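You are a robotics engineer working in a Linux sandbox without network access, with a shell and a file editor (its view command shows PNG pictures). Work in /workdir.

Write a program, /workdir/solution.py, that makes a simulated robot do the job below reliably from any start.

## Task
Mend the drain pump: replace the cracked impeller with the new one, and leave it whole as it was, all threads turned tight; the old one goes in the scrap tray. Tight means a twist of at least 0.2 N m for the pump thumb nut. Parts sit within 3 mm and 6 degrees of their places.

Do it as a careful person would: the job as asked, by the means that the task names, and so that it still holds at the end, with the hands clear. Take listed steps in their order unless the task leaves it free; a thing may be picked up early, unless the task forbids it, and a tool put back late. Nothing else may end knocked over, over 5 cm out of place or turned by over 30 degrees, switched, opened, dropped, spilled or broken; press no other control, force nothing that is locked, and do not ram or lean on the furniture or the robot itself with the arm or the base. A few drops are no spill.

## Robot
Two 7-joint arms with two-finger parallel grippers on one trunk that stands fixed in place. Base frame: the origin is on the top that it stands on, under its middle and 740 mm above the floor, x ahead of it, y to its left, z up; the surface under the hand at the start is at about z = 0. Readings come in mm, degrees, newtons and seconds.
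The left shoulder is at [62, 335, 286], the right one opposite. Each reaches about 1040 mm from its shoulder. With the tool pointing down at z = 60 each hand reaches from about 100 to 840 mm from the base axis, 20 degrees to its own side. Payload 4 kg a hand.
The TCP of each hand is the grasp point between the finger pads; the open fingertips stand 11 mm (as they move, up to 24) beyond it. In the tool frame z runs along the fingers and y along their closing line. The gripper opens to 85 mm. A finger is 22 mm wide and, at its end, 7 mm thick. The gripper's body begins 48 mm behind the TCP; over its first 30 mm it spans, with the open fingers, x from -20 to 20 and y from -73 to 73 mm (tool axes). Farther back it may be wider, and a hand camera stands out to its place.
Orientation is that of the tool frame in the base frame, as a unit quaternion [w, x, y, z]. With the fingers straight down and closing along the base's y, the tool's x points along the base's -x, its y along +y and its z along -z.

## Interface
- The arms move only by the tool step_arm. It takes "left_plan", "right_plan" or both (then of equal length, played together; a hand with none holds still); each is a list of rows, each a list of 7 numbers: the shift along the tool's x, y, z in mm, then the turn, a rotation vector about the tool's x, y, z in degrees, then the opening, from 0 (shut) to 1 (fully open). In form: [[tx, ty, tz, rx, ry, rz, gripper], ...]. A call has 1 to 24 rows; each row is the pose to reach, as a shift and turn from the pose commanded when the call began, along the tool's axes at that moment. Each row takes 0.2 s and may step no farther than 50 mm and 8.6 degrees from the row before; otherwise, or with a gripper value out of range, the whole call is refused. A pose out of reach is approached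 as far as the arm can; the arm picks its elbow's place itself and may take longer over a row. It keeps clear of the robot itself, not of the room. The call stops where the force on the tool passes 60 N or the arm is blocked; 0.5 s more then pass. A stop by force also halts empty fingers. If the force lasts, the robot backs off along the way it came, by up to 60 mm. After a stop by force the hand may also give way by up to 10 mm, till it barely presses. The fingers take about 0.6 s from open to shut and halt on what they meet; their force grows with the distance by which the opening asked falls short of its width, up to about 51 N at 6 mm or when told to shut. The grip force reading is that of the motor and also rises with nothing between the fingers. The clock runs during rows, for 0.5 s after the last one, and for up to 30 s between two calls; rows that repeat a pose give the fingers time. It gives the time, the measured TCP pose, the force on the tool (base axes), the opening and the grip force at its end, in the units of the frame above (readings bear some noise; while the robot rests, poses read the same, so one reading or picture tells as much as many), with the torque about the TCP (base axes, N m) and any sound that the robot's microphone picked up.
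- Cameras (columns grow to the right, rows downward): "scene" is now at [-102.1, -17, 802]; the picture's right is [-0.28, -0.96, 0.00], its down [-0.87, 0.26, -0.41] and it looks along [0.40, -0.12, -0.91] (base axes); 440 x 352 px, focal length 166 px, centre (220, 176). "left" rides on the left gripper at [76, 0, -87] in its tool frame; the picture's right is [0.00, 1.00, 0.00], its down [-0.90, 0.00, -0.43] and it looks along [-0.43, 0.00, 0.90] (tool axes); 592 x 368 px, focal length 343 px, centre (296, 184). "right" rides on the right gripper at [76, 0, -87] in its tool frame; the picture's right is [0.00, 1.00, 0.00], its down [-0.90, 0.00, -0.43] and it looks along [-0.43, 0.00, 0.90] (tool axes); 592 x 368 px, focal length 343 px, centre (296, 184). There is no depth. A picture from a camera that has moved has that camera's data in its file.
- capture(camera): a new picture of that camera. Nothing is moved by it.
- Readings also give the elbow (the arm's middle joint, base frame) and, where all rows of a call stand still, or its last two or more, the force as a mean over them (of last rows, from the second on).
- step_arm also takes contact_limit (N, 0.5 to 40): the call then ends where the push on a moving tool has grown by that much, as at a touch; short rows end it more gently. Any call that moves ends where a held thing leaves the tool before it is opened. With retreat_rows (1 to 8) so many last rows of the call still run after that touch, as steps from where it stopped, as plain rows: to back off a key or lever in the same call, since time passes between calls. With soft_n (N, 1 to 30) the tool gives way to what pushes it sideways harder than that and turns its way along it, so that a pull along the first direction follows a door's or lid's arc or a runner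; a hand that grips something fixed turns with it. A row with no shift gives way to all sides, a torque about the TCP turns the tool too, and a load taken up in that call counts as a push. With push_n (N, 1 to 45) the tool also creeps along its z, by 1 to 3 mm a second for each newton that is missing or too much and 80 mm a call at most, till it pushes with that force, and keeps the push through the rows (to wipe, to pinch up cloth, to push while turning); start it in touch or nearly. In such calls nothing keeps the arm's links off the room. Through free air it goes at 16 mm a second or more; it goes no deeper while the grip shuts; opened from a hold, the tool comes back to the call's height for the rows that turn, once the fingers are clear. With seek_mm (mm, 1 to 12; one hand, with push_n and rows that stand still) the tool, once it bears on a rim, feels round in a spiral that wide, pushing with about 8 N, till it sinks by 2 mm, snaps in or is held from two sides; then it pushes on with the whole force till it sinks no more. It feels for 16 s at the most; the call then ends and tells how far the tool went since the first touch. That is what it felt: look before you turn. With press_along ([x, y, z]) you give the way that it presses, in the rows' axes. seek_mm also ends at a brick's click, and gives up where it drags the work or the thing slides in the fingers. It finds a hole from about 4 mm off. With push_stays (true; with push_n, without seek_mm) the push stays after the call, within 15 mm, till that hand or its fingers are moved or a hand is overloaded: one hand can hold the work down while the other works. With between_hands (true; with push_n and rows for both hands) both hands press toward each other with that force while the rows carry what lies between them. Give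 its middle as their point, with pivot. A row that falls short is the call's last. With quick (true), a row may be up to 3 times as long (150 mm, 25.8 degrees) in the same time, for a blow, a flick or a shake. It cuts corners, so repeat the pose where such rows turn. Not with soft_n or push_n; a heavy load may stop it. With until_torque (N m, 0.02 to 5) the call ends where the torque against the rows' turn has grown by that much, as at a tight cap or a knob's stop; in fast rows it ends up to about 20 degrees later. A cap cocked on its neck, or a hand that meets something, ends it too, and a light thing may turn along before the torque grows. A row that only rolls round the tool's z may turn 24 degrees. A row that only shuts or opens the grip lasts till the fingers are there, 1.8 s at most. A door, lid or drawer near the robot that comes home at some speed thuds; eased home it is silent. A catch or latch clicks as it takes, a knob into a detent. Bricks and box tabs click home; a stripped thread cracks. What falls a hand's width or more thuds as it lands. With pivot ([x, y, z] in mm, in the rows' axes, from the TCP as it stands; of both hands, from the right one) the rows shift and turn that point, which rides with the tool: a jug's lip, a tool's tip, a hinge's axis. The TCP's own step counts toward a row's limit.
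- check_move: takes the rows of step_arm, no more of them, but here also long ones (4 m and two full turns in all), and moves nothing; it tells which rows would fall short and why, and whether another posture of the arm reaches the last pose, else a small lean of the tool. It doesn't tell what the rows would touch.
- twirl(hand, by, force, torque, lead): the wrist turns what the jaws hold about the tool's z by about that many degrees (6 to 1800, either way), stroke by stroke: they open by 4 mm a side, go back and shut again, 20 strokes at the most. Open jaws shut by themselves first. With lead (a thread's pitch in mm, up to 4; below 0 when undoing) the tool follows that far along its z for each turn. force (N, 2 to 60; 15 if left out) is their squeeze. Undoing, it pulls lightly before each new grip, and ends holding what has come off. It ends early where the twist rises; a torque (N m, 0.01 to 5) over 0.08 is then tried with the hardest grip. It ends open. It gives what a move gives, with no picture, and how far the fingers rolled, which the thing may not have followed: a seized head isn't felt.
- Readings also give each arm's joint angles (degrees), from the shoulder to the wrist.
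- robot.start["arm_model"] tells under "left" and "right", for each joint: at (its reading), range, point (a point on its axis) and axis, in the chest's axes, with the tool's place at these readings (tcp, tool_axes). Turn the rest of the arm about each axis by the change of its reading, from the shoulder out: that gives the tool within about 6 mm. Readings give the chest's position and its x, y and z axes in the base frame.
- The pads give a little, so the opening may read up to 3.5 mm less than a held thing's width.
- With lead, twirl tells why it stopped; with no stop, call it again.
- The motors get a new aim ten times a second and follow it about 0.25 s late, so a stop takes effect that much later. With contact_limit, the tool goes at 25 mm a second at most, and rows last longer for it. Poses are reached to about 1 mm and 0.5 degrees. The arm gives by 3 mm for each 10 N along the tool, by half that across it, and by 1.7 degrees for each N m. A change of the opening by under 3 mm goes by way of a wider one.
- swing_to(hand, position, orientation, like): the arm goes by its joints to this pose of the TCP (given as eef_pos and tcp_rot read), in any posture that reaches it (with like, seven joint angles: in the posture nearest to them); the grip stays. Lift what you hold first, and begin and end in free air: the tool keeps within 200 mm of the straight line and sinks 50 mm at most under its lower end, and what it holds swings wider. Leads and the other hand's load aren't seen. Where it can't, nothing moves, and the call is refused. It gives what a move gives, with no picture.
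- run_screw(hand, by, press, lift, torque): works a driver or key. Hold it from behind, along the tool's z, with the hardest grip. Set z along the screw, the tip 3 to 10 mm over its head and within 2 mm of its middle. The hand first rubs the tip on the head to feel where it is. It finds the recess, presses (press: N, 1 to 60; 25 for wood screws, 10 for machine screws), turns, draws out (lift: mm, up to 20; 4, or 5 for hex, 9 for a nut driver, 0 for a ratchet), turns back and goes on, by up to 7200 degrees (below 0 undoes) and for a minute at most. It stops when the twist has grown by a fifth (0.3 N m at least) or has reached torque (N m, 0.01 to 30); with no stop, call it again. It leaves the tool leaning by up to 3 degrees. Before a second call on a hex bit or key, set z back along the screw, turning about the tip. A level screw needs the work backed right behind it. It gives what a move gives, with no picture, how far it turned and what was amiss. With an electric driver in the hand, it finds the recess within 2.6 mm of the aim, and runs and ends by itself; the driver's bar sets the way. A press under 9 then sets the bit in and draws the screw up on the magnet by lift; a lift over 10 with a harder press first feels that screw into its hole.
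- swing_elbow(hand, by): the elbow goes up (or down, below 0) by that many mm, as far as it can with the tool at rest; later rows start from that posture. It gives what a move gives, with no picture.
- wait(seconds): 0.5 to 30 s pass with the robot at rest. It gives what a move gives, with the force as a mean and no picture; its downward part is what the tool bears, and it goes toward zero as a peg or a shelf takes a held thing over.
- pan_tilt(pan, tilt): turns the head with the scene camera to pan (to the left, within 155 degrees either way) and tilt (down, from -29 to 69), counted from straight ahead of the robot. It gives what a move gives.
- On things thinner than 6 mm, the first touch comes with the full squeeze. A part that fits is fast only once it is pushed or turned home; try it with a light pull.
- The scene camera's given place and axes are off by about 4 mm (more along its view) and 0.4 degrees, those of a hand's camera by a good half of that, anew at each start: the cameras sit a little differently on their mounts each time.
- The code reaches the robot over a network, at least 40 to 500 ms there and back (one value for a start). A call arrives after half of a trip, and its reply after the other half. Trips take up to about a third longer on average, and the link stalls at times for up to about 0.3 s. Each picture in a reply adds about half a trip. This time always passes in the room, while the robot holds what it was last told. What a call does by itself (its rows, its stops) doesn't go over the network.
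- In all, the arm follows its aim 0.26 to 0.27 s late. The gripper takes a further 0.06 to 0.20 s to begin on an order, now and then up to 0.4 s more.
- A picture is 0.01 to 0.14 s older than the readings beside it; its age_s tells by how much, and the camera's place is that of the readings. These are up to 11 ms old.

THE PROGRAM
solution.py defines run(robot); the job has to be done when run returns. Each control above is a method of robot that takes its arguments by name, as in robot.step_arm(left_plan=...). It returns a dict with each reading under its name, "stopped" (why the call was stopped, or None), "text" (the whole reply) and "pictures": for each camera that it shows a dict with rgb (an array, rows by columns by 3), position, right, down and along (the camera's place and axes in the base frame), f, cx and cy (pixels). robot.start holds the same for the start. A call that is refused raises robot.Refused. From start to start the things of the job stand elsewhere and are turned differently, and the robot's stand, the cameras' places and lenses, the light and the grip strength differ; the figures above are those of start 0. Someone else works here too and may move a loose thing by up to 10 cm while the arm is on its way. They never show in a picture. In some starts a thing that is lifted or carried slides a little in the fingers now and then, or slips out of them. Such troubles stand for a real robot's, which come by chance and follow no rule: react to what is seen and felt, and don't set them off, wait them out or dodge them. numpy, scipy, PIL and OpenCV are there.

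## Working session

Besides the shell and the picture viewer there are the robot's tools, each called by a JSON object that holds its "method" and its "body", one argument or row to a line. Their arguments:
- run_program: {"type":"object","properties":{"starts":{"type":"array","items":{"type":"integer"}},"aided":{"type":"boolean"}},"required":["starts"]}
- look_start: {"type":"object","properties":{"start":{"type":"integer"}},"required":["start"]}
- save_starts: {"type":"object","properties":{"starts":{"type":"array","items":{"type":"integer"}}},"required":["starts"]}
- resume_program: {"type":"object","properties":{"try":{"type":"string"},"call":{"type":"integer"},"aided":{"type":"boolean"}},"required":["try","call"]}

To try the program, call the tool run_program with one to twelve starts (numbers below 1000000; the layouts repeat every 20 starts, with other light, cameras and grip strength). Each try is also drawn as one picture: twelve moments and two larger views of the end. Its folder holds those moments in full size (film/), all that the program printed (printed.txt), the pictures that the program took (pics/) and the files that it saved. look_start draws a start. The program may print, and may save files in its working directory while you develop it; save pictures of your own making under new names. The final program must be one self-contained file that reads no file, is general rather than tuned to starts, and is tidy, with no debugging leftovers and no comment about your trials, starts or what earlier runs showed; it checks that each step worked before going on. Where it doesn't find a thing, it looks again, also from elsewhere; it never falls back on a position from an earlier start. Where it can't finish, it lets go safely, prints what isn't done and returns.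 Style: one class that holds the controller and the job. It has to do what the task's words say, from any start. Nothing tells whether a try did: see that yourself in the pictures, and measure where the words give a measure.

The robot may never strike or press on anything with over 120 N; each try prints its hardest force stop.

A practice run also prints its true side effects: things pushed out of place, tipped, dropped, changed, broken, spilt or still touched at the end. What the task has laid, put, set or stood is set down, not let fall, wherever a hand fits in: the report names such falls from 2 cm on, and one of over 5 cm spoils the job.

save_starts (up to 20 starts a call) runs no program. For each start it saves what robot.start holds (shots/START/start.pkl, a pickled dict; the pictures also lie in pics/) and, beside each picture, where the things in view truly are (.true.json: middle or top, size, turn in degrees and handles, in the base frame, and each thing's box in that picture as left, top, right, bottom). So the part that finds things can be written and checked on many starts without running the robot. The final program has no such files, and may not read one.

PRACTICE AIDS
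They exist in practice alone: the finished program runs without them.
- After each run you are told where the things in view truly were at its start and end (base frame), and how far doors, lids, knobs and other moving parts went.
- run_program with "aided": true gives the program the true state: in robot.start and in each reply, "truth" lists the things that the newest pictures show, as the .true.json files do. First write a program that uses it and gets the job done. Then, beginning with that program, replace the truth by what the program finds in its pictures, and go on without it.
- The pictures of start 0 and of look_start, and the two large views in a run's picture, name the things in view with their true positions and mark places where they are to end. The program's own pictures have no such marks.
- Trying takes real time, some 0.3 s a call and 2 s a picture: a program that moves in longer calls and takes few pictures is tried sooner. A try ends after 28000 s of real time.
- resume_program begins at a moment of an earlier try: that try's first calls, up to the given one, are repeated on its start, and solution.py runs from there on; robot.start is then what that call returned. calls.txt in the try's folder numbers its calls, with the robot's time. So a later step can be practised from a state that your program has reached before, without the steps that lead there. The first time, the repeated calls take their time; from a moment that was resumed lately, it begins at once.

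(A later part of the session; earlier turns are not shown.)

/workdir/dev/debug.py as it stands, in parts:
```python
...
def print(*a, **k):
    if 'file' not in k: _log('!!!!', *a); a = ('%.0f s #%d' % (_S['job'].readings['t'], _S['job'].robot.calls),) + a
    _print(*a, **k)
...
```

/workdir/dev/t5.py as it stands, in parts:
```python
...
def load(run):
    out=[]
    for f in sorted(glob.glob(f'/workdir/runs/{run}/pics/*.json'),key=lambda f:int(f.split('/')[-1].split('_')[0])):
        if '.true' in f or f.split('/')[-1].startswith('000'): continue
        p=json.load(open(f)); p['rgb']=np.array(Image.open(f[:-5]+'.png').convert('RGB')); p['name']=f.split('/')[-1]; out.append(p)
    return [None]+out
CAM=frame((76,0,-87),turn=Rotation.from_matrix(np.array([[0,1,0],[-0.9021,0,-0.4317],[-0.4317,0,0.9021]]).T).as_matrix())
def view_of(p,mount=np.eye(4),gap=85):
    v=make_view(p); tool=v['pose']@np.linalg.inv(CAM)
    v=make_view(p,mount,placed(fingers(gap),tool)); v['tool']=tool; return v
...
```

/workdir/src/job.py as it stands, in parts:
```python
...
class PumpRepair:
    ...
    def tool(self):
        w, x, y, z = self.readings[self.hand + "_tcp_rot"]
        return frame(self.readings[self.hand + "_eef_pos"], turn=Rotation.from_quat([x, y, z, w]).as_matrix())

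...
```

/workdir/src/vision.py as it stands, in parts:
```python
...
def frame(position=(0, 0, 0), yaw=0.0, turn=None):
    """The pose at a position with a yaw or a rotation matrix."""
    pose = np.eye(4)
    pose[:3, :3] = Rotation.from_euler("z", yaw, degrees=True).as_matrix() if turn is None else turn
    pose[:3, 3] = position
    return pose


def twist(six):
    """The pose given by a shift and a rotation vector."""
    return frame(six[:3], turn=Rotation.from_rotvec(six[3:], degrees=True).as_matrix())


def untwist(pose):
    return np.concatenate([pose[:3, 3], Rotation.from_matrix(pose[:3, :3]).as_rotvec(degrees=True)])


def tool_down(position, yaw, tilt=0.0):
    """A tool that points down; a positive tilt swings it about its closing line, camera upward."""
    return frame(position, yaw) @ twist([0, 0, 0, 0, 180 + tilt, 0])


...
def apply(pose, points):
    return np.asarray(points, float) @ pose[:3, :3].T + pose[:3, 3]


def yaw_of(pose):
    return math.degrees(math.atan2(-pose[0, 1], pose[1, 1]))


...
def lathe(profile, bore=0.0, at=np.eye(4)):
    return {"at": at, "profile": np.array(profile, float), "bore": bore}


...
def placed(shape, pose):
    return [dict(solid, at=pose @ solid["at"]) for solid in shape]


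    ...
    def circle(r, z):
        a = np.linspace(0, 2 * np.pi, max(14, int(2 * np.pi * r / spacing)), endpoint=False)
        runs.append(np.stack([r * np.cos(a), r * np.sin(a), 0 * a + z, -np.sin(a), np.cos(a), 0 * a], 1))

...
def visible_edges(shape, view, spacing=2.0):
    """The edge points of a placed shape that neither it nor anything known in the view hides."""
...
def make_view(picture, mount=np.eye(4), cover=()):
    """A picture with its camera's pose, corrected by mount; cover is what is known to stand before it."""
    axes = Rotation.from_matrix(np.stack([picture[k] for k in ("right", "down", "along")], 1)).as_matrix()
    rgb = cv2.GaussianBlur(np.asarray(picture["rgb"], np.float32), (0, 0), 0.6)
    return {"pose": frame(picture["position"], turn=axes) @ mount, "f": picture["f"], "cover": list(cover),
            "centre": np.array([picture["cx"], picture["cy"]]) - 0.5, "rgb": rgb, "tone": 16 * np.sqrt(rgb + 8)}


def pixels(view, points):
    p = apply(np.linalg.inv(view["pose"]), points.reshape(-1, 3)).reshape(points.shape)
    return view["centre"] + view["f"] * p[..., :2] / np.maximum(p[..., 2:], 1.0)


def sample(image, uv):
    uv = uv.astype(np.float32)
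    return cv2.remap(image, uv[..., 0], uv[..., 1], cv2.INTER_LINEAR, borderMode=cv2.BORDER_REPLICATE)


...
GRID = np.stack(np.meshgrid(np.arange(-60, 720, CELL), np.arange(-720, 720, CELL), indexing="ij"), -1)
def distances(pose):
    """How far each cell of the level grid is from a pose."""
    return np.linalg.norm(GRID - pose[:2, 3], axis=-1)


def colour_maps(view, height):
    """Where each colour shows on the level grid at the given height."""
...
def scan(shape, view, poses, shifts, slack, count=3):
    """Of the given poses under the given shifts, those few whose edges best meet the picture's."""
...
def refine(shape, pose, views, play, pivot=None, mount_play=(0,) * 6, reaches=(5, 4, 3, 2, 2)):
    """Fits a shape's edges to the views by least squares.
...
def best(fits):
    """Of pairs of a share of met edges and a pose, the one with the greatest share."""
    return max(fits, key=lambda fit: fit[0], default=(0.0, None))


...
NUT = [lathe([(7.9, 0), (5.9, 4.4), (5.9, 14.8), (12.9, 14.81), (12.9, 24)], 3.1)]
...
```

```bash
cd /workdir; cat > dev/t6.py <<'E'
from t5 import *
M={'017_start0':[3.1,.65,-3.83,-.37,-.03,-.16],'017_start1':[-1.4,2.53,-5.37,-.03,-.29,.37]}
P={r:load(r) for r in M}
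held=[('017_start0',k,z) for k,z in ((15,33.9),(16,33.9),(24,33.7),(25,33.7),(57,32.4),(58,30.7),(59,30.7),(68,32.3),(69,32.4),(70,32.4),(79,32.4),(80,32.5),(90,32.5),(91,32.5),(101,32.6))]+[('017_start1',k,z) for k,z in ((15,33.4),(16,30.8),(24,33.6),(25,33.6))]
def ring(r,z): return lathe([(r,z-0.01),(r,z)])
models={'old':NUT,
 'a':[lathe([(7.9,0),(5.9,4.4),(5.9,14.8),(12.8,14.81),(12.8,23),(12,24)],3.1)],
 'b':[lathe([(7.9,0),(5.9,4.4),(5.9,14.8),(12.7,14.81),(12.1,24)],3.1)],
 'c':[lathe([(7.9,0),(5.9,4.4),(5.9,14.8),(12.7,14.81),(12.7,23)],3.1),lathe([(12,23),(12,24)],3.9)],
}
if __name__=='__main__':
  tiles=[]
  for nm,shape in models.items():
    R=[]
    for r,k,z in held:
        v=view_of(P[r][k],twist(M[r]),25.5); tool=v['tool']
        g=tool@tool_down((0,0,z),0)
        met,pose,_=refine(shape,g,[v],(3,1,0,0,0,0),tool)
        h=(np.linalg.inv(tool)@pose)[:3,3]
        m2,p2,_=refine(shape,pose,[v],(3,1,3,0,0,0),tool); h2=(np.linalg.inv(tool)@p2)[:3,3]
        R.append([met,h[0],h[1],m2,h2[2]-z])
        if nm=='c' and len(tiles)<12:
            c=pixels(v,apply(pose,[[0,0,15]]))[0]; x0,y0=int(c[0])-45,int(c[1])-50
            im=cv2.resize((255*(np.clip(P[r][k]['rgb'][y0:y0+100,x0:x0+90,::-1],0,255)/255)**0.7).astype(np.uint8),None,fx=5,fy=5,interpolation=cv2.INTER_CUBIC)
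            for q in pixels(v,visible_edges(placed(shape,pose),v)[0]): cv2.circle(im,tuple(int(t) for t in np.round((q-[x0,y0]+0.5)*5-0.5)),1,(0,0,255),-1)
            tiles.append(im)
    R=np.array(R); print(nm,R.mean(0),R.std(0)); print('  x',R[:,1]); print('  y',R[:,2])
  cv2.imwrite('/tmp/m.png',np.vstack([np.hstack(tiles[i:i+4]) for i in (0,4,8)]))
E
cd dev; python t6.py
```

```text
old [ 0.52 -0.91  0.06  0.59  0.9 ] [0.11 0.45 0.09 0.05 0.36]
  x [-0.05 -0.13 -1.04 -1.14 -1.58 -1.02 -1.04 -1.45 -1.2  -1.4  -0.53 -0.57 -1.44 -1.27 -1.26 -0.76 -0.37 -0.53 -0.59]
  y [ 0.17  0.15  0.21  0.11  0.07 -0.12 -0.12  0.1  -0.04  0.14  0.01 -0.05  0.09 -0.02  0.07  0.04 -0.01  0.18  0.07]
a [ 0.45 -1.07  0.07  0.51 -0.49] [0.08 0.39 0.1  0.03 0.72]
  x [-0.2  -0.51 -0.99 -1.15 -1.49 -1.13 -1.09 -1.57 -1.38 -1.57 -0.79 -0.82 -1.54 -1.48 -1.41 -0.9  -0.77 -0.63 -0.9 ]
  y [ 0.2   0.12  0.2   0.1   0.09 -0.17 -0.15  0.14  0.04  0.08  0.14  0.1   0.12  0.06  0.11  0.03 -0.05  0.07  0.11]
b [ 0.49 -0.92  0.09  0.53 -0.12] [0.08 0.46 0.08 0.04 0.7 ]
  x [ 0.   -0.17 -0.87 -1.02 -1.53 -1.38 -1.2  -1.38 -1.25 -1.4  -0.52 -0.58 -1.41 -1.31 -1.3  -0.67 -0.46 -0.42 -0.58]
  y [ 0.22  0.19  0.18  0.14  0.14 -0.04  0.    0.16  0.01  0.12  0.13  0.1   0.14  0.06  0.15 -0.02 -0.01  0.08  0.  ]
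c [ 0.38 -1.01  0.05  0.5  -1.1 ] [0.08 0.3  0.1  0.04 0.56]
  x [-0.26 -0.64 -0.97 -1.11 -1.26 -1.02 -0.97 -1.37 -1.27 -1.44 -0.97 -1.03 -1.29 -1.34 -1.3  -0.82 -0.75 -0.56 -0.89]
  y [ 0.16  0.13  0.14  0.05  0.11 -0.2  -0.17  0.08  0.09  0.08  0.15  0.11  0.1   0.05  0.09 -0.01 -0.08  0.03  0.05]
```

View /tmp/m.png

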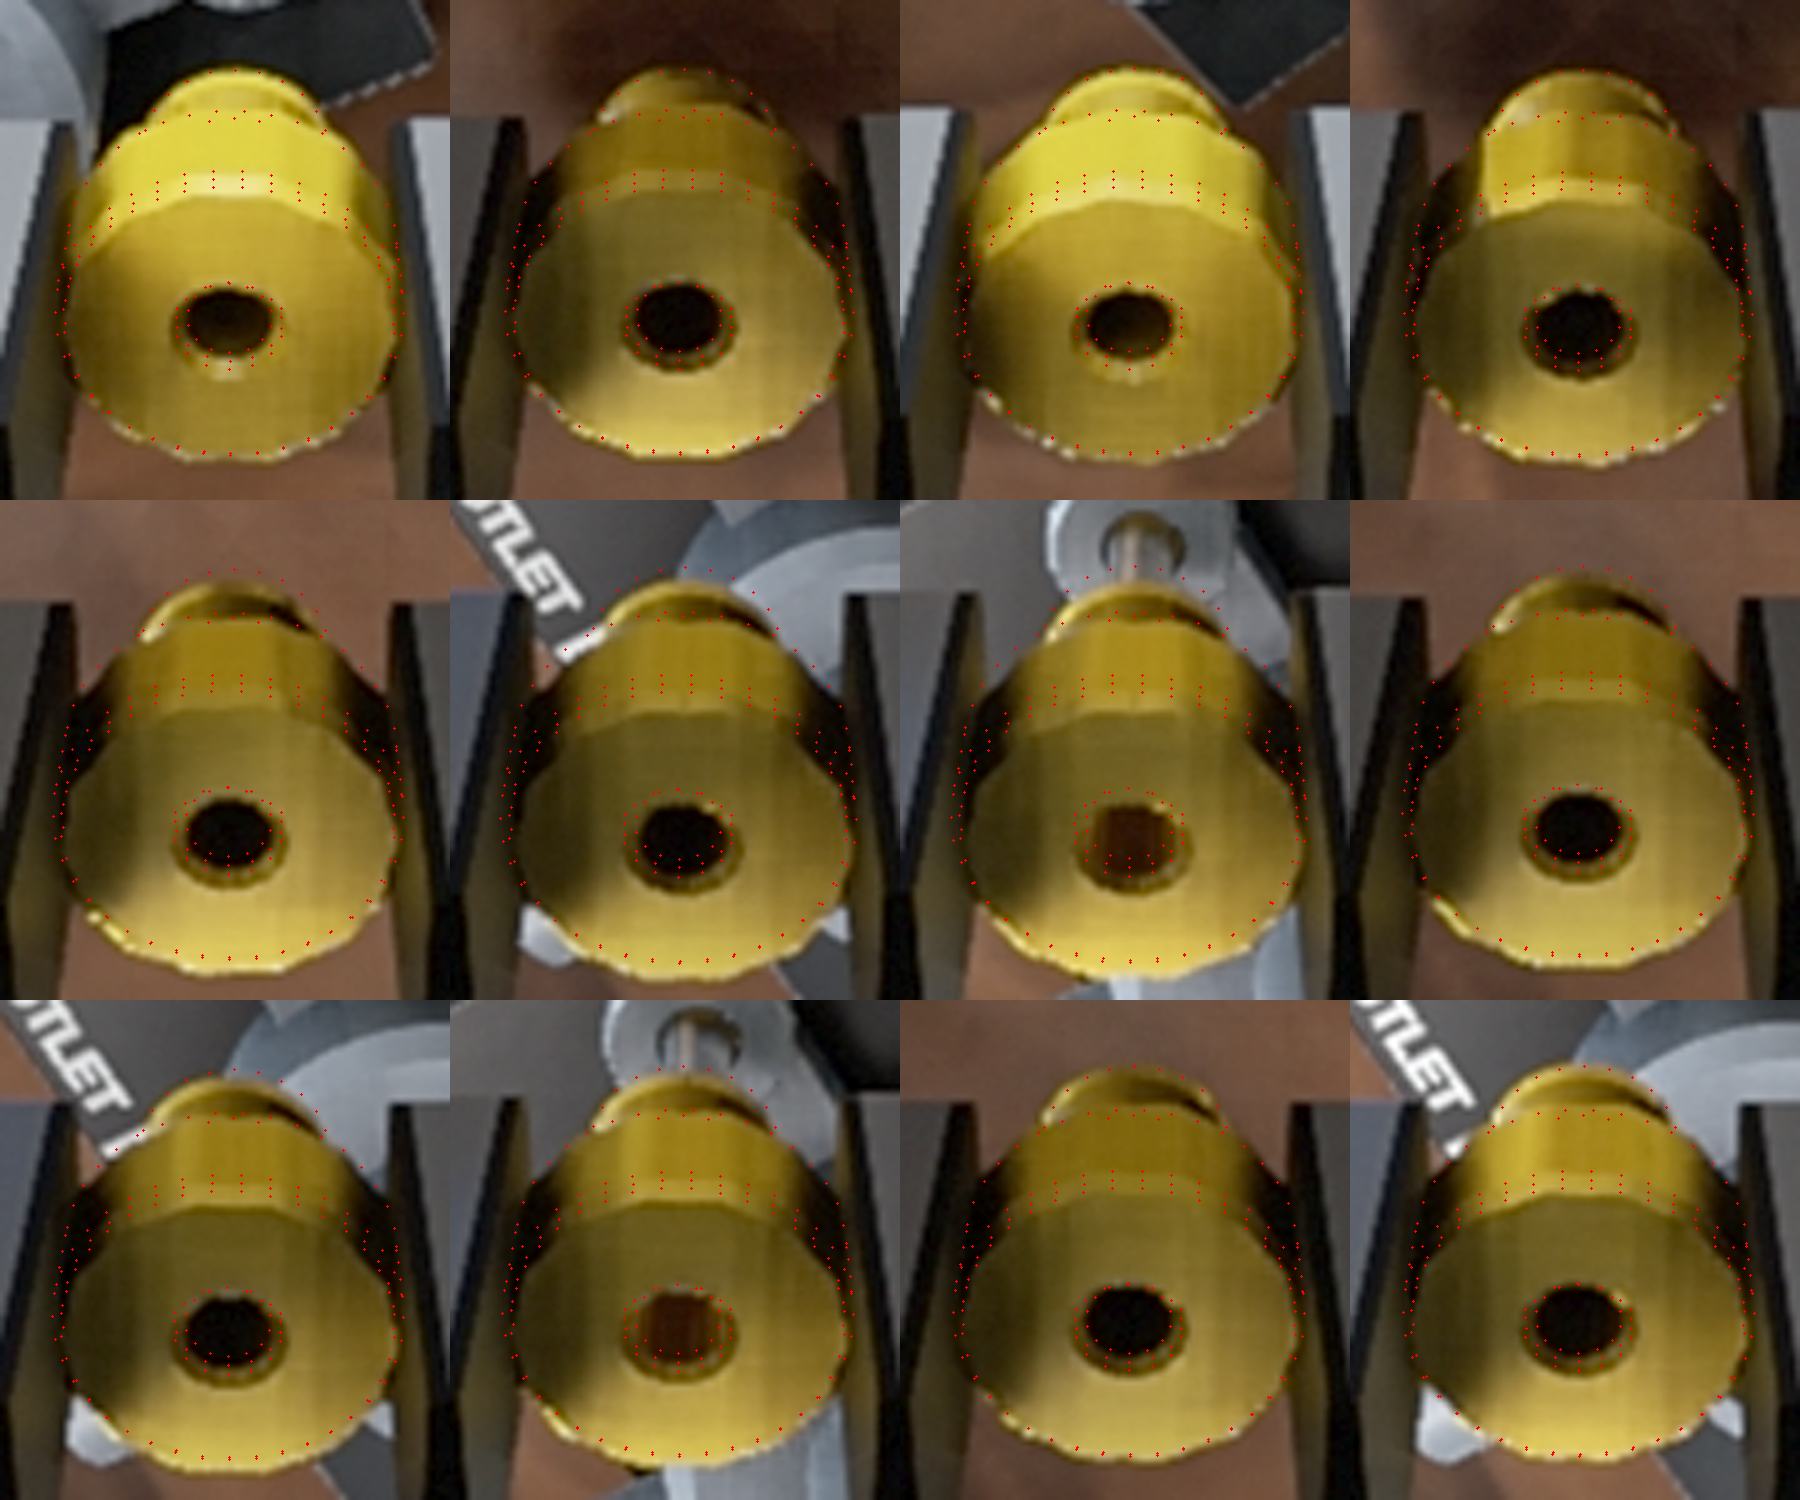

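```bash
cd /workdir/dev; python - <<'E'
from t5 import *
import pickle,os
def tool_of(r,h):
    w,x,y,z=r[h+'_tcp_rot']; return frame(r[h+'_eef_pos'],turn=Rotation.from_quat([x,y,z,w]).as_matrix())
fs=sorted(glob.glob('/workdir/runs/0*/*.pkl'),key=os.path.getmtime)
d=pickle.load(open(fs[5],'rb')); print(type(d), list(d.keys()) if isinstance(d,dict) else [type(x) for x in d])
for s in range(6):
    r=pickle.load(open(f'/workdir/shots/{s}/start.pkl','rb'))
    for h in ('left','right'):
        v=make_view(r['pictures'][h]); m=np.linalg.inv(tool_of(r,h))@v['pose']; print(s,h,m[:3,3],untwist(np.linalg.inv(CAM)@m)[3:], r[h+'_tcp_rot'])
E
```

```text
<class 'dict'> ['pic', 'truth', 'pose']
0 left [ 75.6   0.1 -87.9] [-0.03  0.01  0.01] [0.0, 0.0, 1.0, 0.0]
0 right [ 75.    0.8 -87.1] [-0.    0.02  0.04] [0.0, 0.0, 1.0, 0.0]
1 left [ 75.52   0.15 -87.55] [0.12 0.05 0.04] [0.001, -0.001, 1.0, 0.0]
1 right [ 75.03  -0.2  -87.05] [0.11 0.11 0.03] [0.001, 0.0, 1.0, 0.0]
2 left [ 75.8  -0.2 -87.7] [ 0.14  0.04 -0.  ] [0.0, 0.0, 1.0, 0.0]
2 right [ 76.6  -0.1 -86.9] [0.11 0.03 0.03] [0.0, 0.0, 1.0, 0.0]
3 left [ 75.5   0.2 -88.1] [-0.04 -0.08  0.05] [0.0, 0.0, 1.0, 0.0]
3 right [ 74.93  -0.77 -86.85] [0.03 0.   0.04] [0.001, 0.0, 1.0, -0.001]
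4 left [ 75.9   0.1 -88.1] [0.08 0.04 0.03] [0.0, 0.0, 1.0, 0.0]
4 right [ 76.7   0.8 -86.7] [0.04 0.05 0.01] [0.0, 0.0, 1.0, 0.0]
5 left [ 76.1  -0.2 -87.7] [ 0.11 -0.02  0.05] [0.0, 0.0, 1.0, 0.0]
5 right [ 76.8  -0.4 -86.8] [0.06 0.02 0.09] [0.0, 0.0, 1.0, 0.0]
```

```bash
cd /workdir/dev; python - <<'E'
from t5 import *
import pickle,os
fs=sorted(glob.glob('/workdir/runs/0*/*.pkl'),key=os.path.getmtime)
n=0
for f in fs:
    d=pickle.load(open(f,'rb'))
    if not isinstance(d,dict) or 'pose' not in d or 'scene' in f: continue
    if n==0: print(d['pose'])
    n+=1
    try:
        p=d['pose']
        T=p if isinstance(p,np.ndarray) else frame(p[0],turn=np.array(p[1]))
        v=make_view(d['pic']); m=np.linalg.inv(T)@v['pose']
        if np.linalg.norm(m[:3,3]-[76,0,-87])<10 and n%2: print(f[14:].ljust(32),T[:3,3],'yaw %4.0f'%yaw_of(T),'tool',m[:3,3],'base',v['pose'][:3,3]-apply(T,[76,0,-87]),untwist(np.linalg.inv(CAM)@m)[3:])
    except Exception as e: print(f,e); break
E
```

```text
(array([401.2,  13.7, 288.9]), array([[-1.,  0., -0.],
       [-0.,  1.,  0.],
       [ 0.,  0., -1.]]))
003_start0/leaf_a.pkl            [401.2  13.7 288.9] yaw   -0 tool [ 75.98   0.98 -87.85] base [0.03 0.97 0.85] [-0.12 -0.09 -0.01]
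003_start0/leaf_c.pkl            [419.5 110.8 215.1] yaw   -0 tool [ 75.64  -0.33 -87.73] base [ 0.09 -0.33  0.81] [-0.04  0.03  0.04]
003_start0/pump_a.pkl            [253.4   8.  199.6] yaw   -0 tool [ 74.75  -0.2  -87.8 ] base [ 1.25 -0.19  0.81] [0.23 0.19 0.07]
003_start0/pump_c.pkl            [272.3   7.8 140.3] yaw   -0 tool [ 75.29  -0.01 -88.06] base [ 1.09 -0.01  0.66] [0.09 0.1  0.06]
003_start0/pump_y-90.pkl         [252.6   8.5 138.6] yaw  -90 tool [ 75.95  -0.02 -88.02] base [-0.02 -0.05  1.02] [ 0.1   0.08 -0.01]
003_start0/pump_y-180.pkl        [251.2   8.8 140.6] yaw -133 tool [ 75.7  -0.  -88. ] base [-0.21 -0.22  1.  ] [ 0.25  0.01 -0.11]
003_start0/imp_b.pkl             [263.8 151.2 188.1] yaw  -49 tool [ 75.78   0.16 -87.81] base [ 0.26 -0.08  0.8 ] [0.07 0.08 0.04]
004_start0/imp_a.pkl             [292.2 319.2  44.7] yaw   60 tool [ 75.27  -0.78 -87.43] base [1.04 0.24 0.43] [ 0.06 -0.13 -0.01]
004_start0/imp_d.pkl             [304.4 346.1  42. ] yaw   60 tool [ 75.97   0.12 -87.68] base [0.07 0.36 0.58] [-0.04 -0.06  0.11]
004_start0/fing100.pkl           [339.4 149.9  29.9] yaw   60 tool [ 75.3   -0.24 -87.86] base [0.56 0.49 0.86] [ 0.02 -0.05 -0.09]
004_start0/fing55.pkl            [339.3 149.8  32.7] yaw   60 tool [ 75.43   0.03 -87.68] base [0.26 0.5  0.68] [ 0.01 -0.09 -0.11]
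004_start0/fing30.pkl            [340.1 150.1  31.5] yaw   60 tool [ 75.52   0.06 -87.96] base [0.18 0.45 0.96] [ 0.01 -0.04  0.06]
004_start0/fing0.pkl             [339.4 149.9  32.1] yaw   60 tool [ 75.33   0.07 -88.08] base [0.28 0.61 1.08] [ 0.05 -0.04  0.05]
004_start0/pump_y90.pkl          [252.8   7.8 149.6] yaw   90 tool [ 75.78   0.27 -87.81] base [-0.27  0.22  0.81] [ 0.01 -0.23 -0.02]
005_start0/n0.pkl                [257.3 -39.5 131.3] yaw   94 tool [ 75.5    0.42 -87.69] base [-0.46  0.47  0.69] [ 0.11 -0.07 -0.  ]
005_start0/n2.pkl                [256.3 -40.1 110.1] yaw   94 tool [ 75.49  -0.22 -87.49] base [0.18 0.53 0.49] [0.03 0.01 0.01]
005_start0/n3_1.pkl              [256.2 -41.8 112.6] yaw  -86 tool [ 75.88   0.27 -87.75] base [ 0.27 -0.09  0.75] [ 0.1   0.01 -0.01]
005_start0/n3_3.pkl              [257.1 -42.7 115.4] yaw  -86 tool [ 75.76  -0.08 -87.57] base [-0.07 -0.24  0.57] [0.07 0.09 0.06]
005_start0/n3_5.pkl              [259.3 -43.6 117.3] yaw  -86 tool [ 76.21   0.07 -87.83] base [0.06 0.2  0.83] [0.08 0.11 0.06]
007_start0/held1.pkl             [259.3 -43.  148. ] yaw  -60 tool [ 76.1   -0.14 -87.59] base [-0.16  0.02  0.59] [ 0.03  0.13 -0.  ]
007_start0/parked.pkl            [ 329.9 -110.7   70. ] yaw  120 tool [ 75.93  -0.06 -88.11] base [0.01 0.09 1.11] [ 0.12 -0.04 -0.04]
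007_start0/x.pkl                 [248.4  51.8 113.6] yaw    7 tool [ 76.36   0.29 -88.11] base [-0.39  0.23  1.12] [-0.06  0.06  0.34]
008_start0/held2.pkl             [329.7  99.8  46.2] yaw  150 tool [ 75.59  -0.28 -88.06] base [-0.21  0.44  1.07] [ 0.2  -0.04 -0.01]
008_start0/cover_grip.pkl        [255.    6.7 112.2] yaw -169 tool [ 75.86  -0.1  -87.97] base [-0.16  0.07  0.97] [ 0.15 -0.05  0.04]
008_start0/cover_up2.pkl         [255.7   6.9 175.3] yaw -169 tool [ 75.23  -0.18 -87.37] base [-0.79  0.03  0.37] [ 0.17 -0.01 -0.06]
008_start0/cover_parked.pkl      [140.6 -99.9 100.3] yaw  140 tool [ 75.71  -0.25 -87.58] base [-0.05  0.38  0.58] [ 0.13 -0.07 -0.07]
008_start0/bare_b.pkl            [234.5   3.8 110.6] yaw -169 tool [ 76.06  -0.64 -87.88] base [-0.44  0.58  0.82] [ 0.24 -0.01 -0.01]
009_start0/old_over.pkl          [254.9   5.9 110.4] yaw  145 tool [ 75.5    0.09 -87.89] base [-0.47  0.21  0.89] [ 0.19 -0.12  0.  ]
009_start0/old_up.pkl            [253.9   6.  130.9] yaw  145 tool [ 75.82  -0.11 -88.1 ] base [-0.09  0.19  1.1 ] [ 0.19 -0.11 -0.07]
009_start0/old_in.pkl            [ 229.9 -256.1  100.1] yaw  120 tool [ 75.63   0.05 -87.82] base [-0.23  0.3   0.81] [ 0.18 -0.13  0.07]
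009_start0/shaft_b.pkl           [234.3   5.3 104.2] yaw -170 tool [ 75.85  -0.08 -87.97] base [-0.55 -0.01  0.82] [0.23 0.02 0.1 ]
009_start0/shaft_d.pkl           [254.4   6.4 110. ] yaw  100 tool [ 75.4   -0.15 -87.83] base [0.04 0.62 0.83] [ 0.1  -0.11  0.04]
010_start0/new_over.pkl          [291.  318.7  55.4] yaw  -78 tool [ 76.42   0.5  -86.99] base [ 0.4   0.51 -0.01] [0.14 0.05 0.08]
010_start0/new_up.pkl            [290.4 318.6 129.2] yaw  -78 tool [ 76.14   1.26 -87.  ] base [ 1.21  0.4  -0.01] [0.19 0.11 0.08]
010_start0/new_above2.pkl        [255.8   5.8 112. ] yaw -170 tool [ 76.28  -0.69 -87.03] base [0.15 0.73 0.03] [ 0.21 -0.02 -0.04]
010_start0/new_done.pkl          [254.5   5.7 120.3] yaw -170 tool [ 76.27  -0.5  -86.78] base [ 0.18  0.54 -0.22] [ 0.11 -0.02  0.09]
010_start0/cov_above.pkl         [255.9   5.4 143.2] yaw -169 tool [ 75.51  -0.41 -87.98] base [-0.56  0.32  0.98] [ 0.25 -0.07 -0.04]
011_start0/a.pkl                 [255.3   4.8 138.1] yaw -169 tool [ 75.72  -0.44 -87.71] base [-0.36  0.38  0.71] [ 0.15 -0.02  0.03]
011_start0/nut_over.pkl          [ 329.5 -110.8   70.5] yaw  120 tool [ 75.35   0.04 -87.75] base [-0.37  0.55  0.75] [ 0.11 -0.17  0.01]
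011_start0/nut_on.pkl            [261.  -48.6 115.8] yaw -130 tool [ 75.86  -0.23 -88.2 ] base [-0.26  0.04  1.2 ] [0.19 0.08 0.05]
013_start0/a.pkl                 [252.   -1.1 136. ] yaw -167 tool [ 75.66  -0.58 -87.86] base [-0.46  0.47  0.87] [0.23 0.03 0.03]
013_start0/nut_above.pkl         [263.2 -47.3 127.9] yaw -130 tool [ 76.24  -0.04 -87.76] base [0.12 0.21 0.76] [0.1  0.03 0.05]
014_start0/seated.pkl            [262.2 -47.3 109. ] yaw   58 tool [ 75.71  -0.06 -87.9 ] base [0.21 0.22 0.9 ] [-0.07 -0.02 -0.01]
```

```bash
cd /workdir/dev; python - <<'E'
from t5 import *
import pickle,os
fs=sorted(glob.glob('/workdir/runs/0*/*.pkl'),key=os.path.getmtime)
rows={}
for f in fs:
    d=pickle.load(open(f,'rb'))
    if not isinstance(d,dict) or 'pose' not in d or 'scene' in f: continue
    T=frame(d['pose'][0],turn=np.array(d['pose'][1])); v=make_view(d['pic']); m=np.linalg.inv(T)@v['pose']
    if np.linalg.norm(m[:3,3]-[76,0,-87])<10:
        hand='right' if f.split('/')[-1].startswith('new_') else 'left'
        rows.setdefault(hand,[]).append((f[14:],T,v['pose']))
for hand,l in rows.items():
    A=np.vstack([np.hstack([p[:3,:3],np.eye(3)[:,:2]]) for _,T,p in l]); y=np.concatenate([p[:3,3]-T[:3,3] for _,T,p in l])
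    x=np.linalg.lstsq(A,y,rcond=None)[0]; r=(y-A@x).reshape(-1,3)
    print(hand,len(l),'m tool',CAM[:3,:3]@x[:3],'b',x[3:],'res',r.std(0))
    for (f,T,p),e in list(zip(l,r))[:26]: print('   ',f.ljust(30),T[:3,3],'%4.0f'%yaw_of(T),e)
E
```

```text
left 79 m tool [ 75.84  -0.07 -87.7 ] b [0.18 0.25] res [0.23 0.2  0.23]
    003_start0/leaf_a.pkl          [401.2  13.7 288.9]   -0 [-0.14  0.64  0.31]
    003_start0/leaf_b.pkl          [380.2  14.6 251.7]   -0 [ 0.23 -0.08  0.17]
    003_start0/leaf_c.pkl          [419.5 110.8 215.1]   -0 [ 0.03 -0.47  0.16]
    003_start0/leaf_d.pkl          [420.5 -60.5 215.2]    0 [ 0.31 -0.11  0.37]
    003_start0/pump_a.pkl          [253.4   8.  199.6]   -0 [ 0.55 -0.05 -0.2 ]
    003_start0/pump_b.pkl          [252.3   7.8 139. ]    0 [ 0.08  0.21 -0.04]
    003_start0/pump_c.pkl          [272.3   7.8 140.3]   -0 [ 0.29 -0.02  0.04]
    003_start0/pump_y-45.pkl       [252.9   7.6 140.2]  -45 [-0.12 -0.07 -0.03]
    003_start0/pump_y-90.pkl       [252.6   8.5 138.6]  -90 [0.04 0.02 0.18]
    003_start0/pump_y-135.pkl      [252.4   8.5 140.7] -133 [-0.09 -0.24 -0.31]
    003_start0/pump_y-180.pkl      [251.2   8.8 140.6] -133 [ 0.1  -0.16 -0.02]
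    003_start0/imp_a.pkl           [264.3 146.7 193.3]  -50 [-0.01  0.12  0.22]
    003_start0/imp_b.pkl           [263.8 151.2 188.1]  -49 [0.06 0.02 0.03]
    003_start0/imp_c.pkl           [259.6 151.9 182.7]  -48 [0.06 0.03 0.  ]
    004_start0/imp_a.pkl           [292.2 319.2  44.7]   60 [ 0.9  -0.31 -0.34]
    004_start0/imp_b.pkl           [305.6 344.9  40.6]   60 [ 0.   -0.3  -0.06]
    004_start0/imp_d.pkl           [304.4 346.1  42. ]   60 [-0.21 -0.29  0.07]
    004_start0/imp_c.pkl           [299.2 331.5  37.8]   60 [ 0.11 -0.09  0.5 ]
    004_start0/fing100.pkl         [339.4 149.9  29.9]   60 [0.26 0.09 0.14]
    004_start0/fing75.pkl          [339.7 150.9  31.8]   60 [-0.16  0.16 -0.1 ]
    004_start0/fing55.pkl          [339.3 149.8  32.7]   60 [ 0.02  0.08 -0.03]
    004_start0/fing45.pkl          [340.4 150.6  32.2]   60 [0.03 0.02 0.29]
    004_start0/fing30.pkl          [340.1 150.1  31.5]   60 [-0.04  0.02  0.25]
    004_start0/fing15.pkl          [339.7 151.   31.9]   60 [0.03 0.01 0.21]
    004_start0/fing0.pkl           [339.4 149.9  32.1]   60 [0.01 0.14 0.32]
    004_start0/side_a.pkl          [233.5  27.7 125.3]    0 [ 0.37 -0.08  0.46]
right 7 m tool [ 75.81   0.09 -86.68] b [0.75 0.92] res [0.28 0.09 0.11]
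    010_start0/new_over.pkl        [291.  318.7  55.4]  -78 [-0.46 -0.02  0.12]
    010_start0/new_grip.pkl        [291.2 319.1  30.9]  -78 [ 0.03  0.05 -0.02]
    010_start0/new_up.pkl          [290.4 318.6 129.2]  -78 [ 0.43 -0.03  0.05]
    010_start0/new_above.pkl       [254.4   7.1 130.2] -170 [ 0.18  0.17 -0.24]
    010_start0/new_above2.pkl      [255.8   5.8 112. ] -170 [-0.11 -0.    0.06]
    010_start0/new_on.pkl          [254.7   5.8  90.8] -170 [ 0.18 -0.04  0.07]
    010_start0/new_done.pkl        [254.5   5.7 120.3] -170 [-0.26 -0.14 -0.05]
```

```bash
cd /workdir/dev; cat > t7.py <<'E'
from t6 import *
models={'old':NUT,'b':models['b'],
 'd':[lathe([(7.9,0),(5.9,4.4),(5.9,14.8),(12.7,14.81),(12.7,23)],3.1)],
 'e':[lathe([(7.9,0),(5.9,4.4),(5.9,14.8),(12.8,14.81),(12.4,23.4)],3.1)],
 'f':[lathe([(7.9,0),(5.9,4.4),(5.9,14.8),(12.8,14.81),(12.8,23)],3.1),lathe([(11.8,23.99),(11.8,24)])],
}
tiles=[]
for nm,shape in models.items():
    R=[]
    for r,k,z in held:
        v=view_of(P[r][k],twist(M[r]),25.5); tool=v['tool']
        g=tool@tool_down((0,0,z),0)
        sh=np.outer(np.arange(-4,4.1,.5),tool[:3,0])
        met,pose=best([refine(shape,q,[v],(3,1,0,0,0,0),tool)[:2] for q in scan(shape,v,[g],sh,1)])
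        h=(np.linalg.inv(tool)@pose)[:3,3]
        m2,p2,_=refine(shape,pose,[v],(3,1,3,0,0,0),tool); h2=(np.linalg.inv(tool)@p2)[:3,3]
        R.append([met,h[0],h[1],m2,h2[2]-z])
        if nm=='e' and len(tiles)<12:
            c=pixels(v,apply(pose,[[0,0,15]]))[0]; x0,y0=int(c[0])-45,int(c[1])-50
            im=cv2.resize((255*(np.clip(P[r][k]['rgb'][y0:y0+100,x0:x0+90,::-1],0,255)/255)**0.7).astype(np.uint8),None,fx=4,fy=4,interpolation=cv2.INTER_CUBIC)
            for q in pixels(v,visible_edges(placed(shape,pose),v)[0]): cv2.circle(im,tuple(int(t) for t in np.round((q-[x0,y0]+0.5)*4-0.5)),1,(0,0,255),-1)
            tiles.append(im)
    R=np.array(R); print(nm,R.mean(0),R.std(0)); print('  x',R[:,1])
    T=[]
    for k in (55,56,66,67,77,78):
        v=view_of(P['017_start0'][k],twist(M['017_start0']),40)
        g=frame((369,112,0)) if k<60 else frame((354,131,0))
        sh=np.array(list(itertools.product(np.arange(-25,25.),np.arange(-25,25.),[0])))
        met,pose=best([refine(shape,q,[v],(3,3,0,0,0,0))[:2] for q in scan(shape,v,[g],sh,2)]); T.append([met,*pose[:2,3]])
    print('  table',np.array(T).ravel())
cv2.imwrite('/tmp/m.png',np.vstack([np.hstack(tiles[i:i+4]) for i in (0,4,8)]))
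E
python t7.py
```

```text
old [ 0.57 -1.06  0.07  0.59  0.96] [0.05 0.58 0.07 0.05 0.36]
  x [-0.05 -0.13 -1.04 -1.14 -1.77 -1.84 -1.78 -1.5  -1.59 -1.63 -0.52 -0.58 -1.49 -1.5  -1.36 -0.78 -0.36 -0.54 -0.59]
  table [  0.88 369.13 111.89   0.8  369.15 111.77   0.89 354.14 130.4    0.79 354.14 130.59   0.89 355.18 130.52   0.81 355.14 130.43]
b [ 0.5  -1.29  0.11  0.51 -0.53] [0.05 0.7  0.06 0.05 0.57]
  x [ 0.07 -0.38 -0.89 -1.24 -2.17 -2.04 -2.34 -1.97 -1.89 -1.96 -0.93 -0.89 -1.7  -1.86 -1.67 -0.72 -0.6  -0.42 -0.88]
  table [  0.56 368.86 112.02   0.46 368.95 111.8    0.53 353.98 130.54   0.45 353.57 130.38   0.53 354.91 130.63   0.46 354.68 130.22]
d [ 0.49 -1.5   0.07  0.56 -1.72] [0.05 0.66 0.08 0.04 0.48]
  x [-0.25 -0.52 -1.31 -1.62 -2.31 -2.36 -2.36 -2.1  -2.03 -2.04 -1.13 -1.07 -2.03 -1.96 -1.9  -1.02 -0.73 -0.72 -0.99]
  table [  0.66 369.06 111.78   0.62 368.86 111.45   0.67 354.1  130.26   0.6  353.78 130.26   0.66 355.12 130.42   0.58 354.89 130.11]
e [ 0.51 -1.35  0.04  0.53 -0.94] [0.06 0.71 0.08 0.07 0.49]
  x [-0.12 -0.35 -1.09 -1.26 -2.28 -2.26 -2.44 -1.88 -1.94 -1.99 -0.86 -0.93 -1.87 -1.83 -1.82 -0.85 -0.55 -0.59 -0.75]
  table [  0.62 369.15 111.97   0.5  368.76 111.56   0.64 354.22 130.47   0.51 353.29 130.28   0.63 355.21 130.6    0.5  354.96 130.38]
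f [ 0.55 -1.69  0.17  0.62 -1.57] [0.04 0.56 0.04 0.03 0.52]
  x [-0.69 -0.7  -1.78 -1.84 -2.38 -2.41 -2.36 -2.12 -2.22 -2.15 -1.29 -1.3  -2.13 -2.1  -1.99 -1.31 -1.06 -1.08 -1.26]
  table [  0.57 369.03 111.63   0.61 368.85 111.24   0.58 354.04 130.11   0.59 353.81 130.05   0.57 355.04 130.25   0.58 354.85 129.89]
```

View /tmp/m.png

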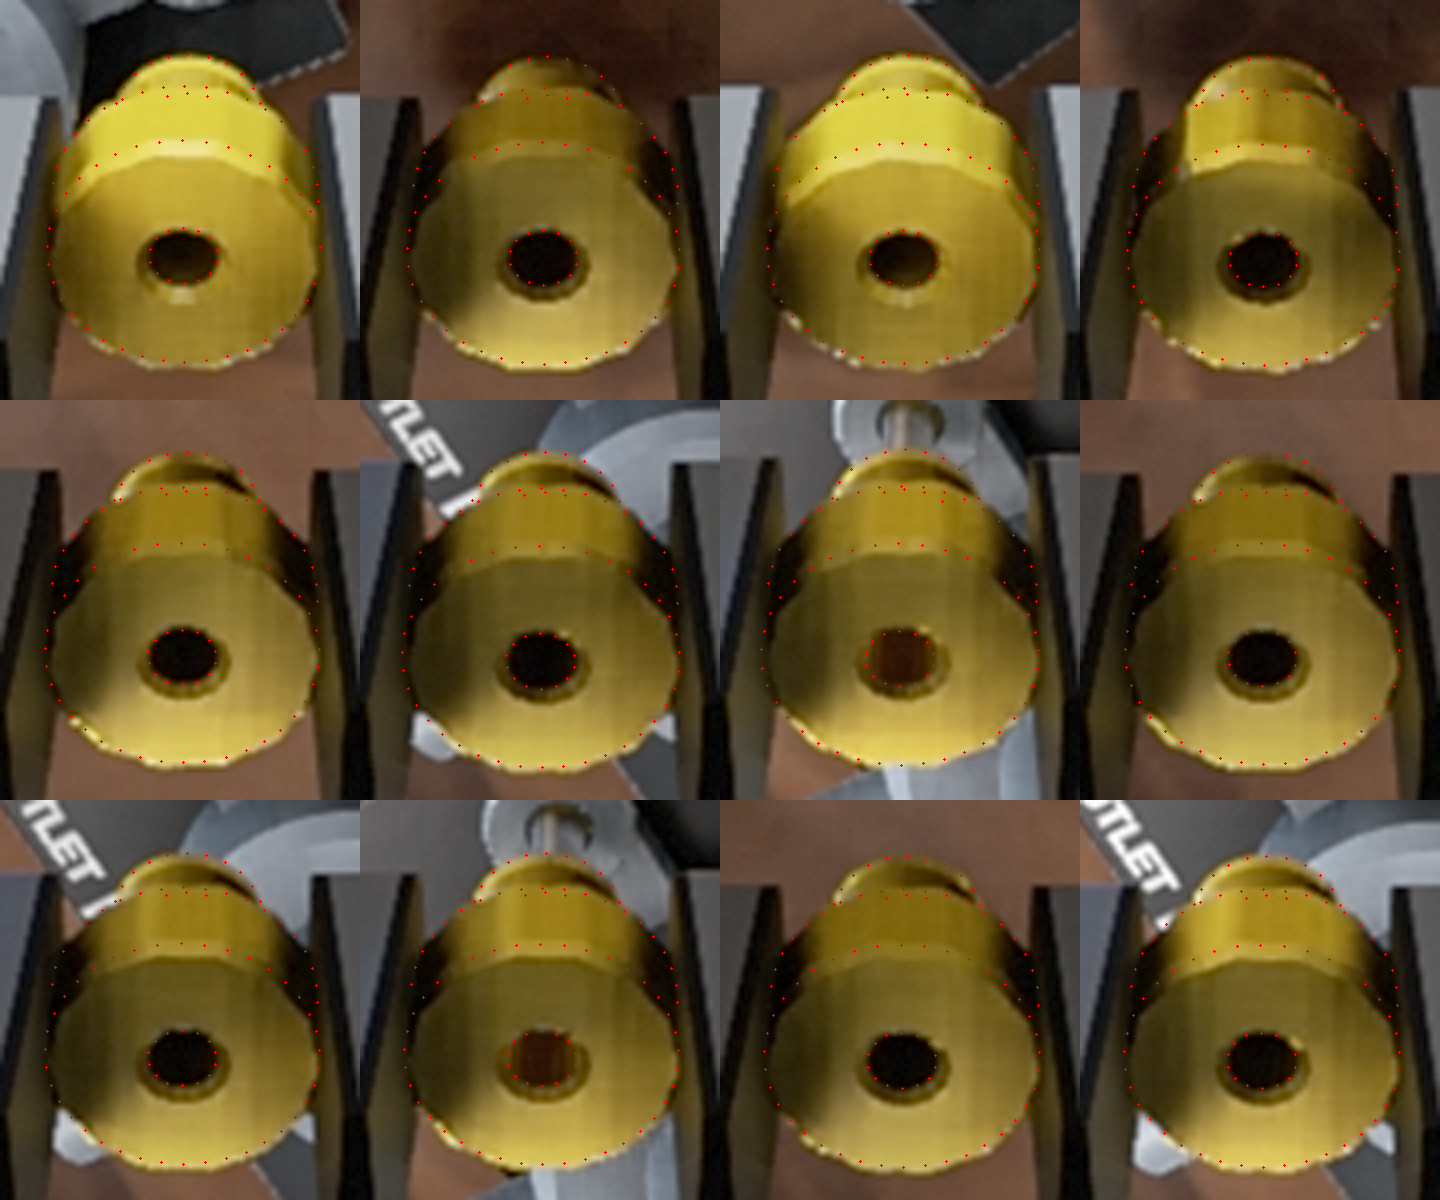

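```bash
cd /workdir/dev; python - <<'E'
from t6 import *
for r,k,c in (('017_start0',41,(231.2,-254.9,10)),('017_start0',42,(232,-254.6,10)),('017_start0',36,(257.4,12,66)),('017_start1',37,(362.6,-220.7,10)),('017_start1',38,(362.6,-220.7,10)),('017_start1',32,(374.5,68.3,66))):
    m=M[r] if not (r.endswith('0')) else [0.59,0,3.61,.13,-.15,.26]
    v=view_of(P[r][k],twist(m))
    uv=pixels(v,np.dstack([GRID,np.full(GRID.shape[:2],c[2])]))
    R,G,B=np.log(sample(v['rgb'],uv)+6).transpose(2,0,1); a,b=R-G,G-B
    ins=distances(frame(c))<17; w=colour_maps(v,c[2])['wood']&~ins
    q=lambda x:np.percentile(x,[10,50,90])
    print(r,k,'imp a',q(a[ins]),'b',q(b[ins]),'b-a',q((b-a)[ins]),'g',q(G[ins]),'| wood a',q(a[w]),'b',q(b[w]),'b-a',q((b-a)[w]),'g',q(G[w]))
E
```

```text
017_start0 41 imp a [0.19 0.37 0.6 ] b [0.08 0.44 0.57] b-a [-0.28  0.05  0.17] g [2.03 3.03 4.3 ] | wood a [0.3  0.42 0.49] b [0.19 0.36 0.46] b-a [-0.15 -0.07 -0.  ] g [3.22 3.93 4.46]
017_start0 42 imp a [0.16 0.37 0.65] b [0.2  0.46 0.64] b-a [-0.03  0.09  0.14] g [2.83 4.06 4.79] | wood a [0.35 0.42 0.48] b [0.26 0.35 0.44] b-a [-0.11 -0.06 -0.02] g [3.31 3.91 4.42]
017_start0 36 imp a [0.17 0.36 0.53] b [0.18 0.46 0.62] b-a [-0.11  0.09  0.18] g [2.15 3.75 4.64] | wood a [0.32 0.39 0.48] b [0.22 0.32 0.43] b-a [-0.11 -0.07 -0.03] g [3.6  4.08 4.47]
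017_start1 37 imp a [0.13 0.42 0.69] b [0.07 0.46 0.61] b-a [-0.34  0.02  0.11] g [1.99 3.71 4.55] | wood a [0.34 0.44 0.58] b [0.16 0.31 0.47] b-a [-0.22 -0.13 -0.09] g [2.99 4.03 4.41]
017_start1 38 imp a [0.18 0.45 0.73] b [0.18 0.49 0.61] b-a [-0.13  0.03  0.12] g [2.87 4.05 4.71] | wood a [0.39 0.46 0.55] b [0.26 0.36 0.46] b-a [-0.15 -0.11 -0.07] g [3.32 4.   4.38]
017_start1 32 imp a [0.13 0.39 0.58] b [0.07 0.48 0.66] b-a [-0.21  0.08  0.14] g [2.13 4.2  4.87] | wood a [0.38 0.44 0.53] b [0.25 0.34 0.45] b-a [-0.14 -0.11 -0.07] g [3.63 4.2  4.57]
```

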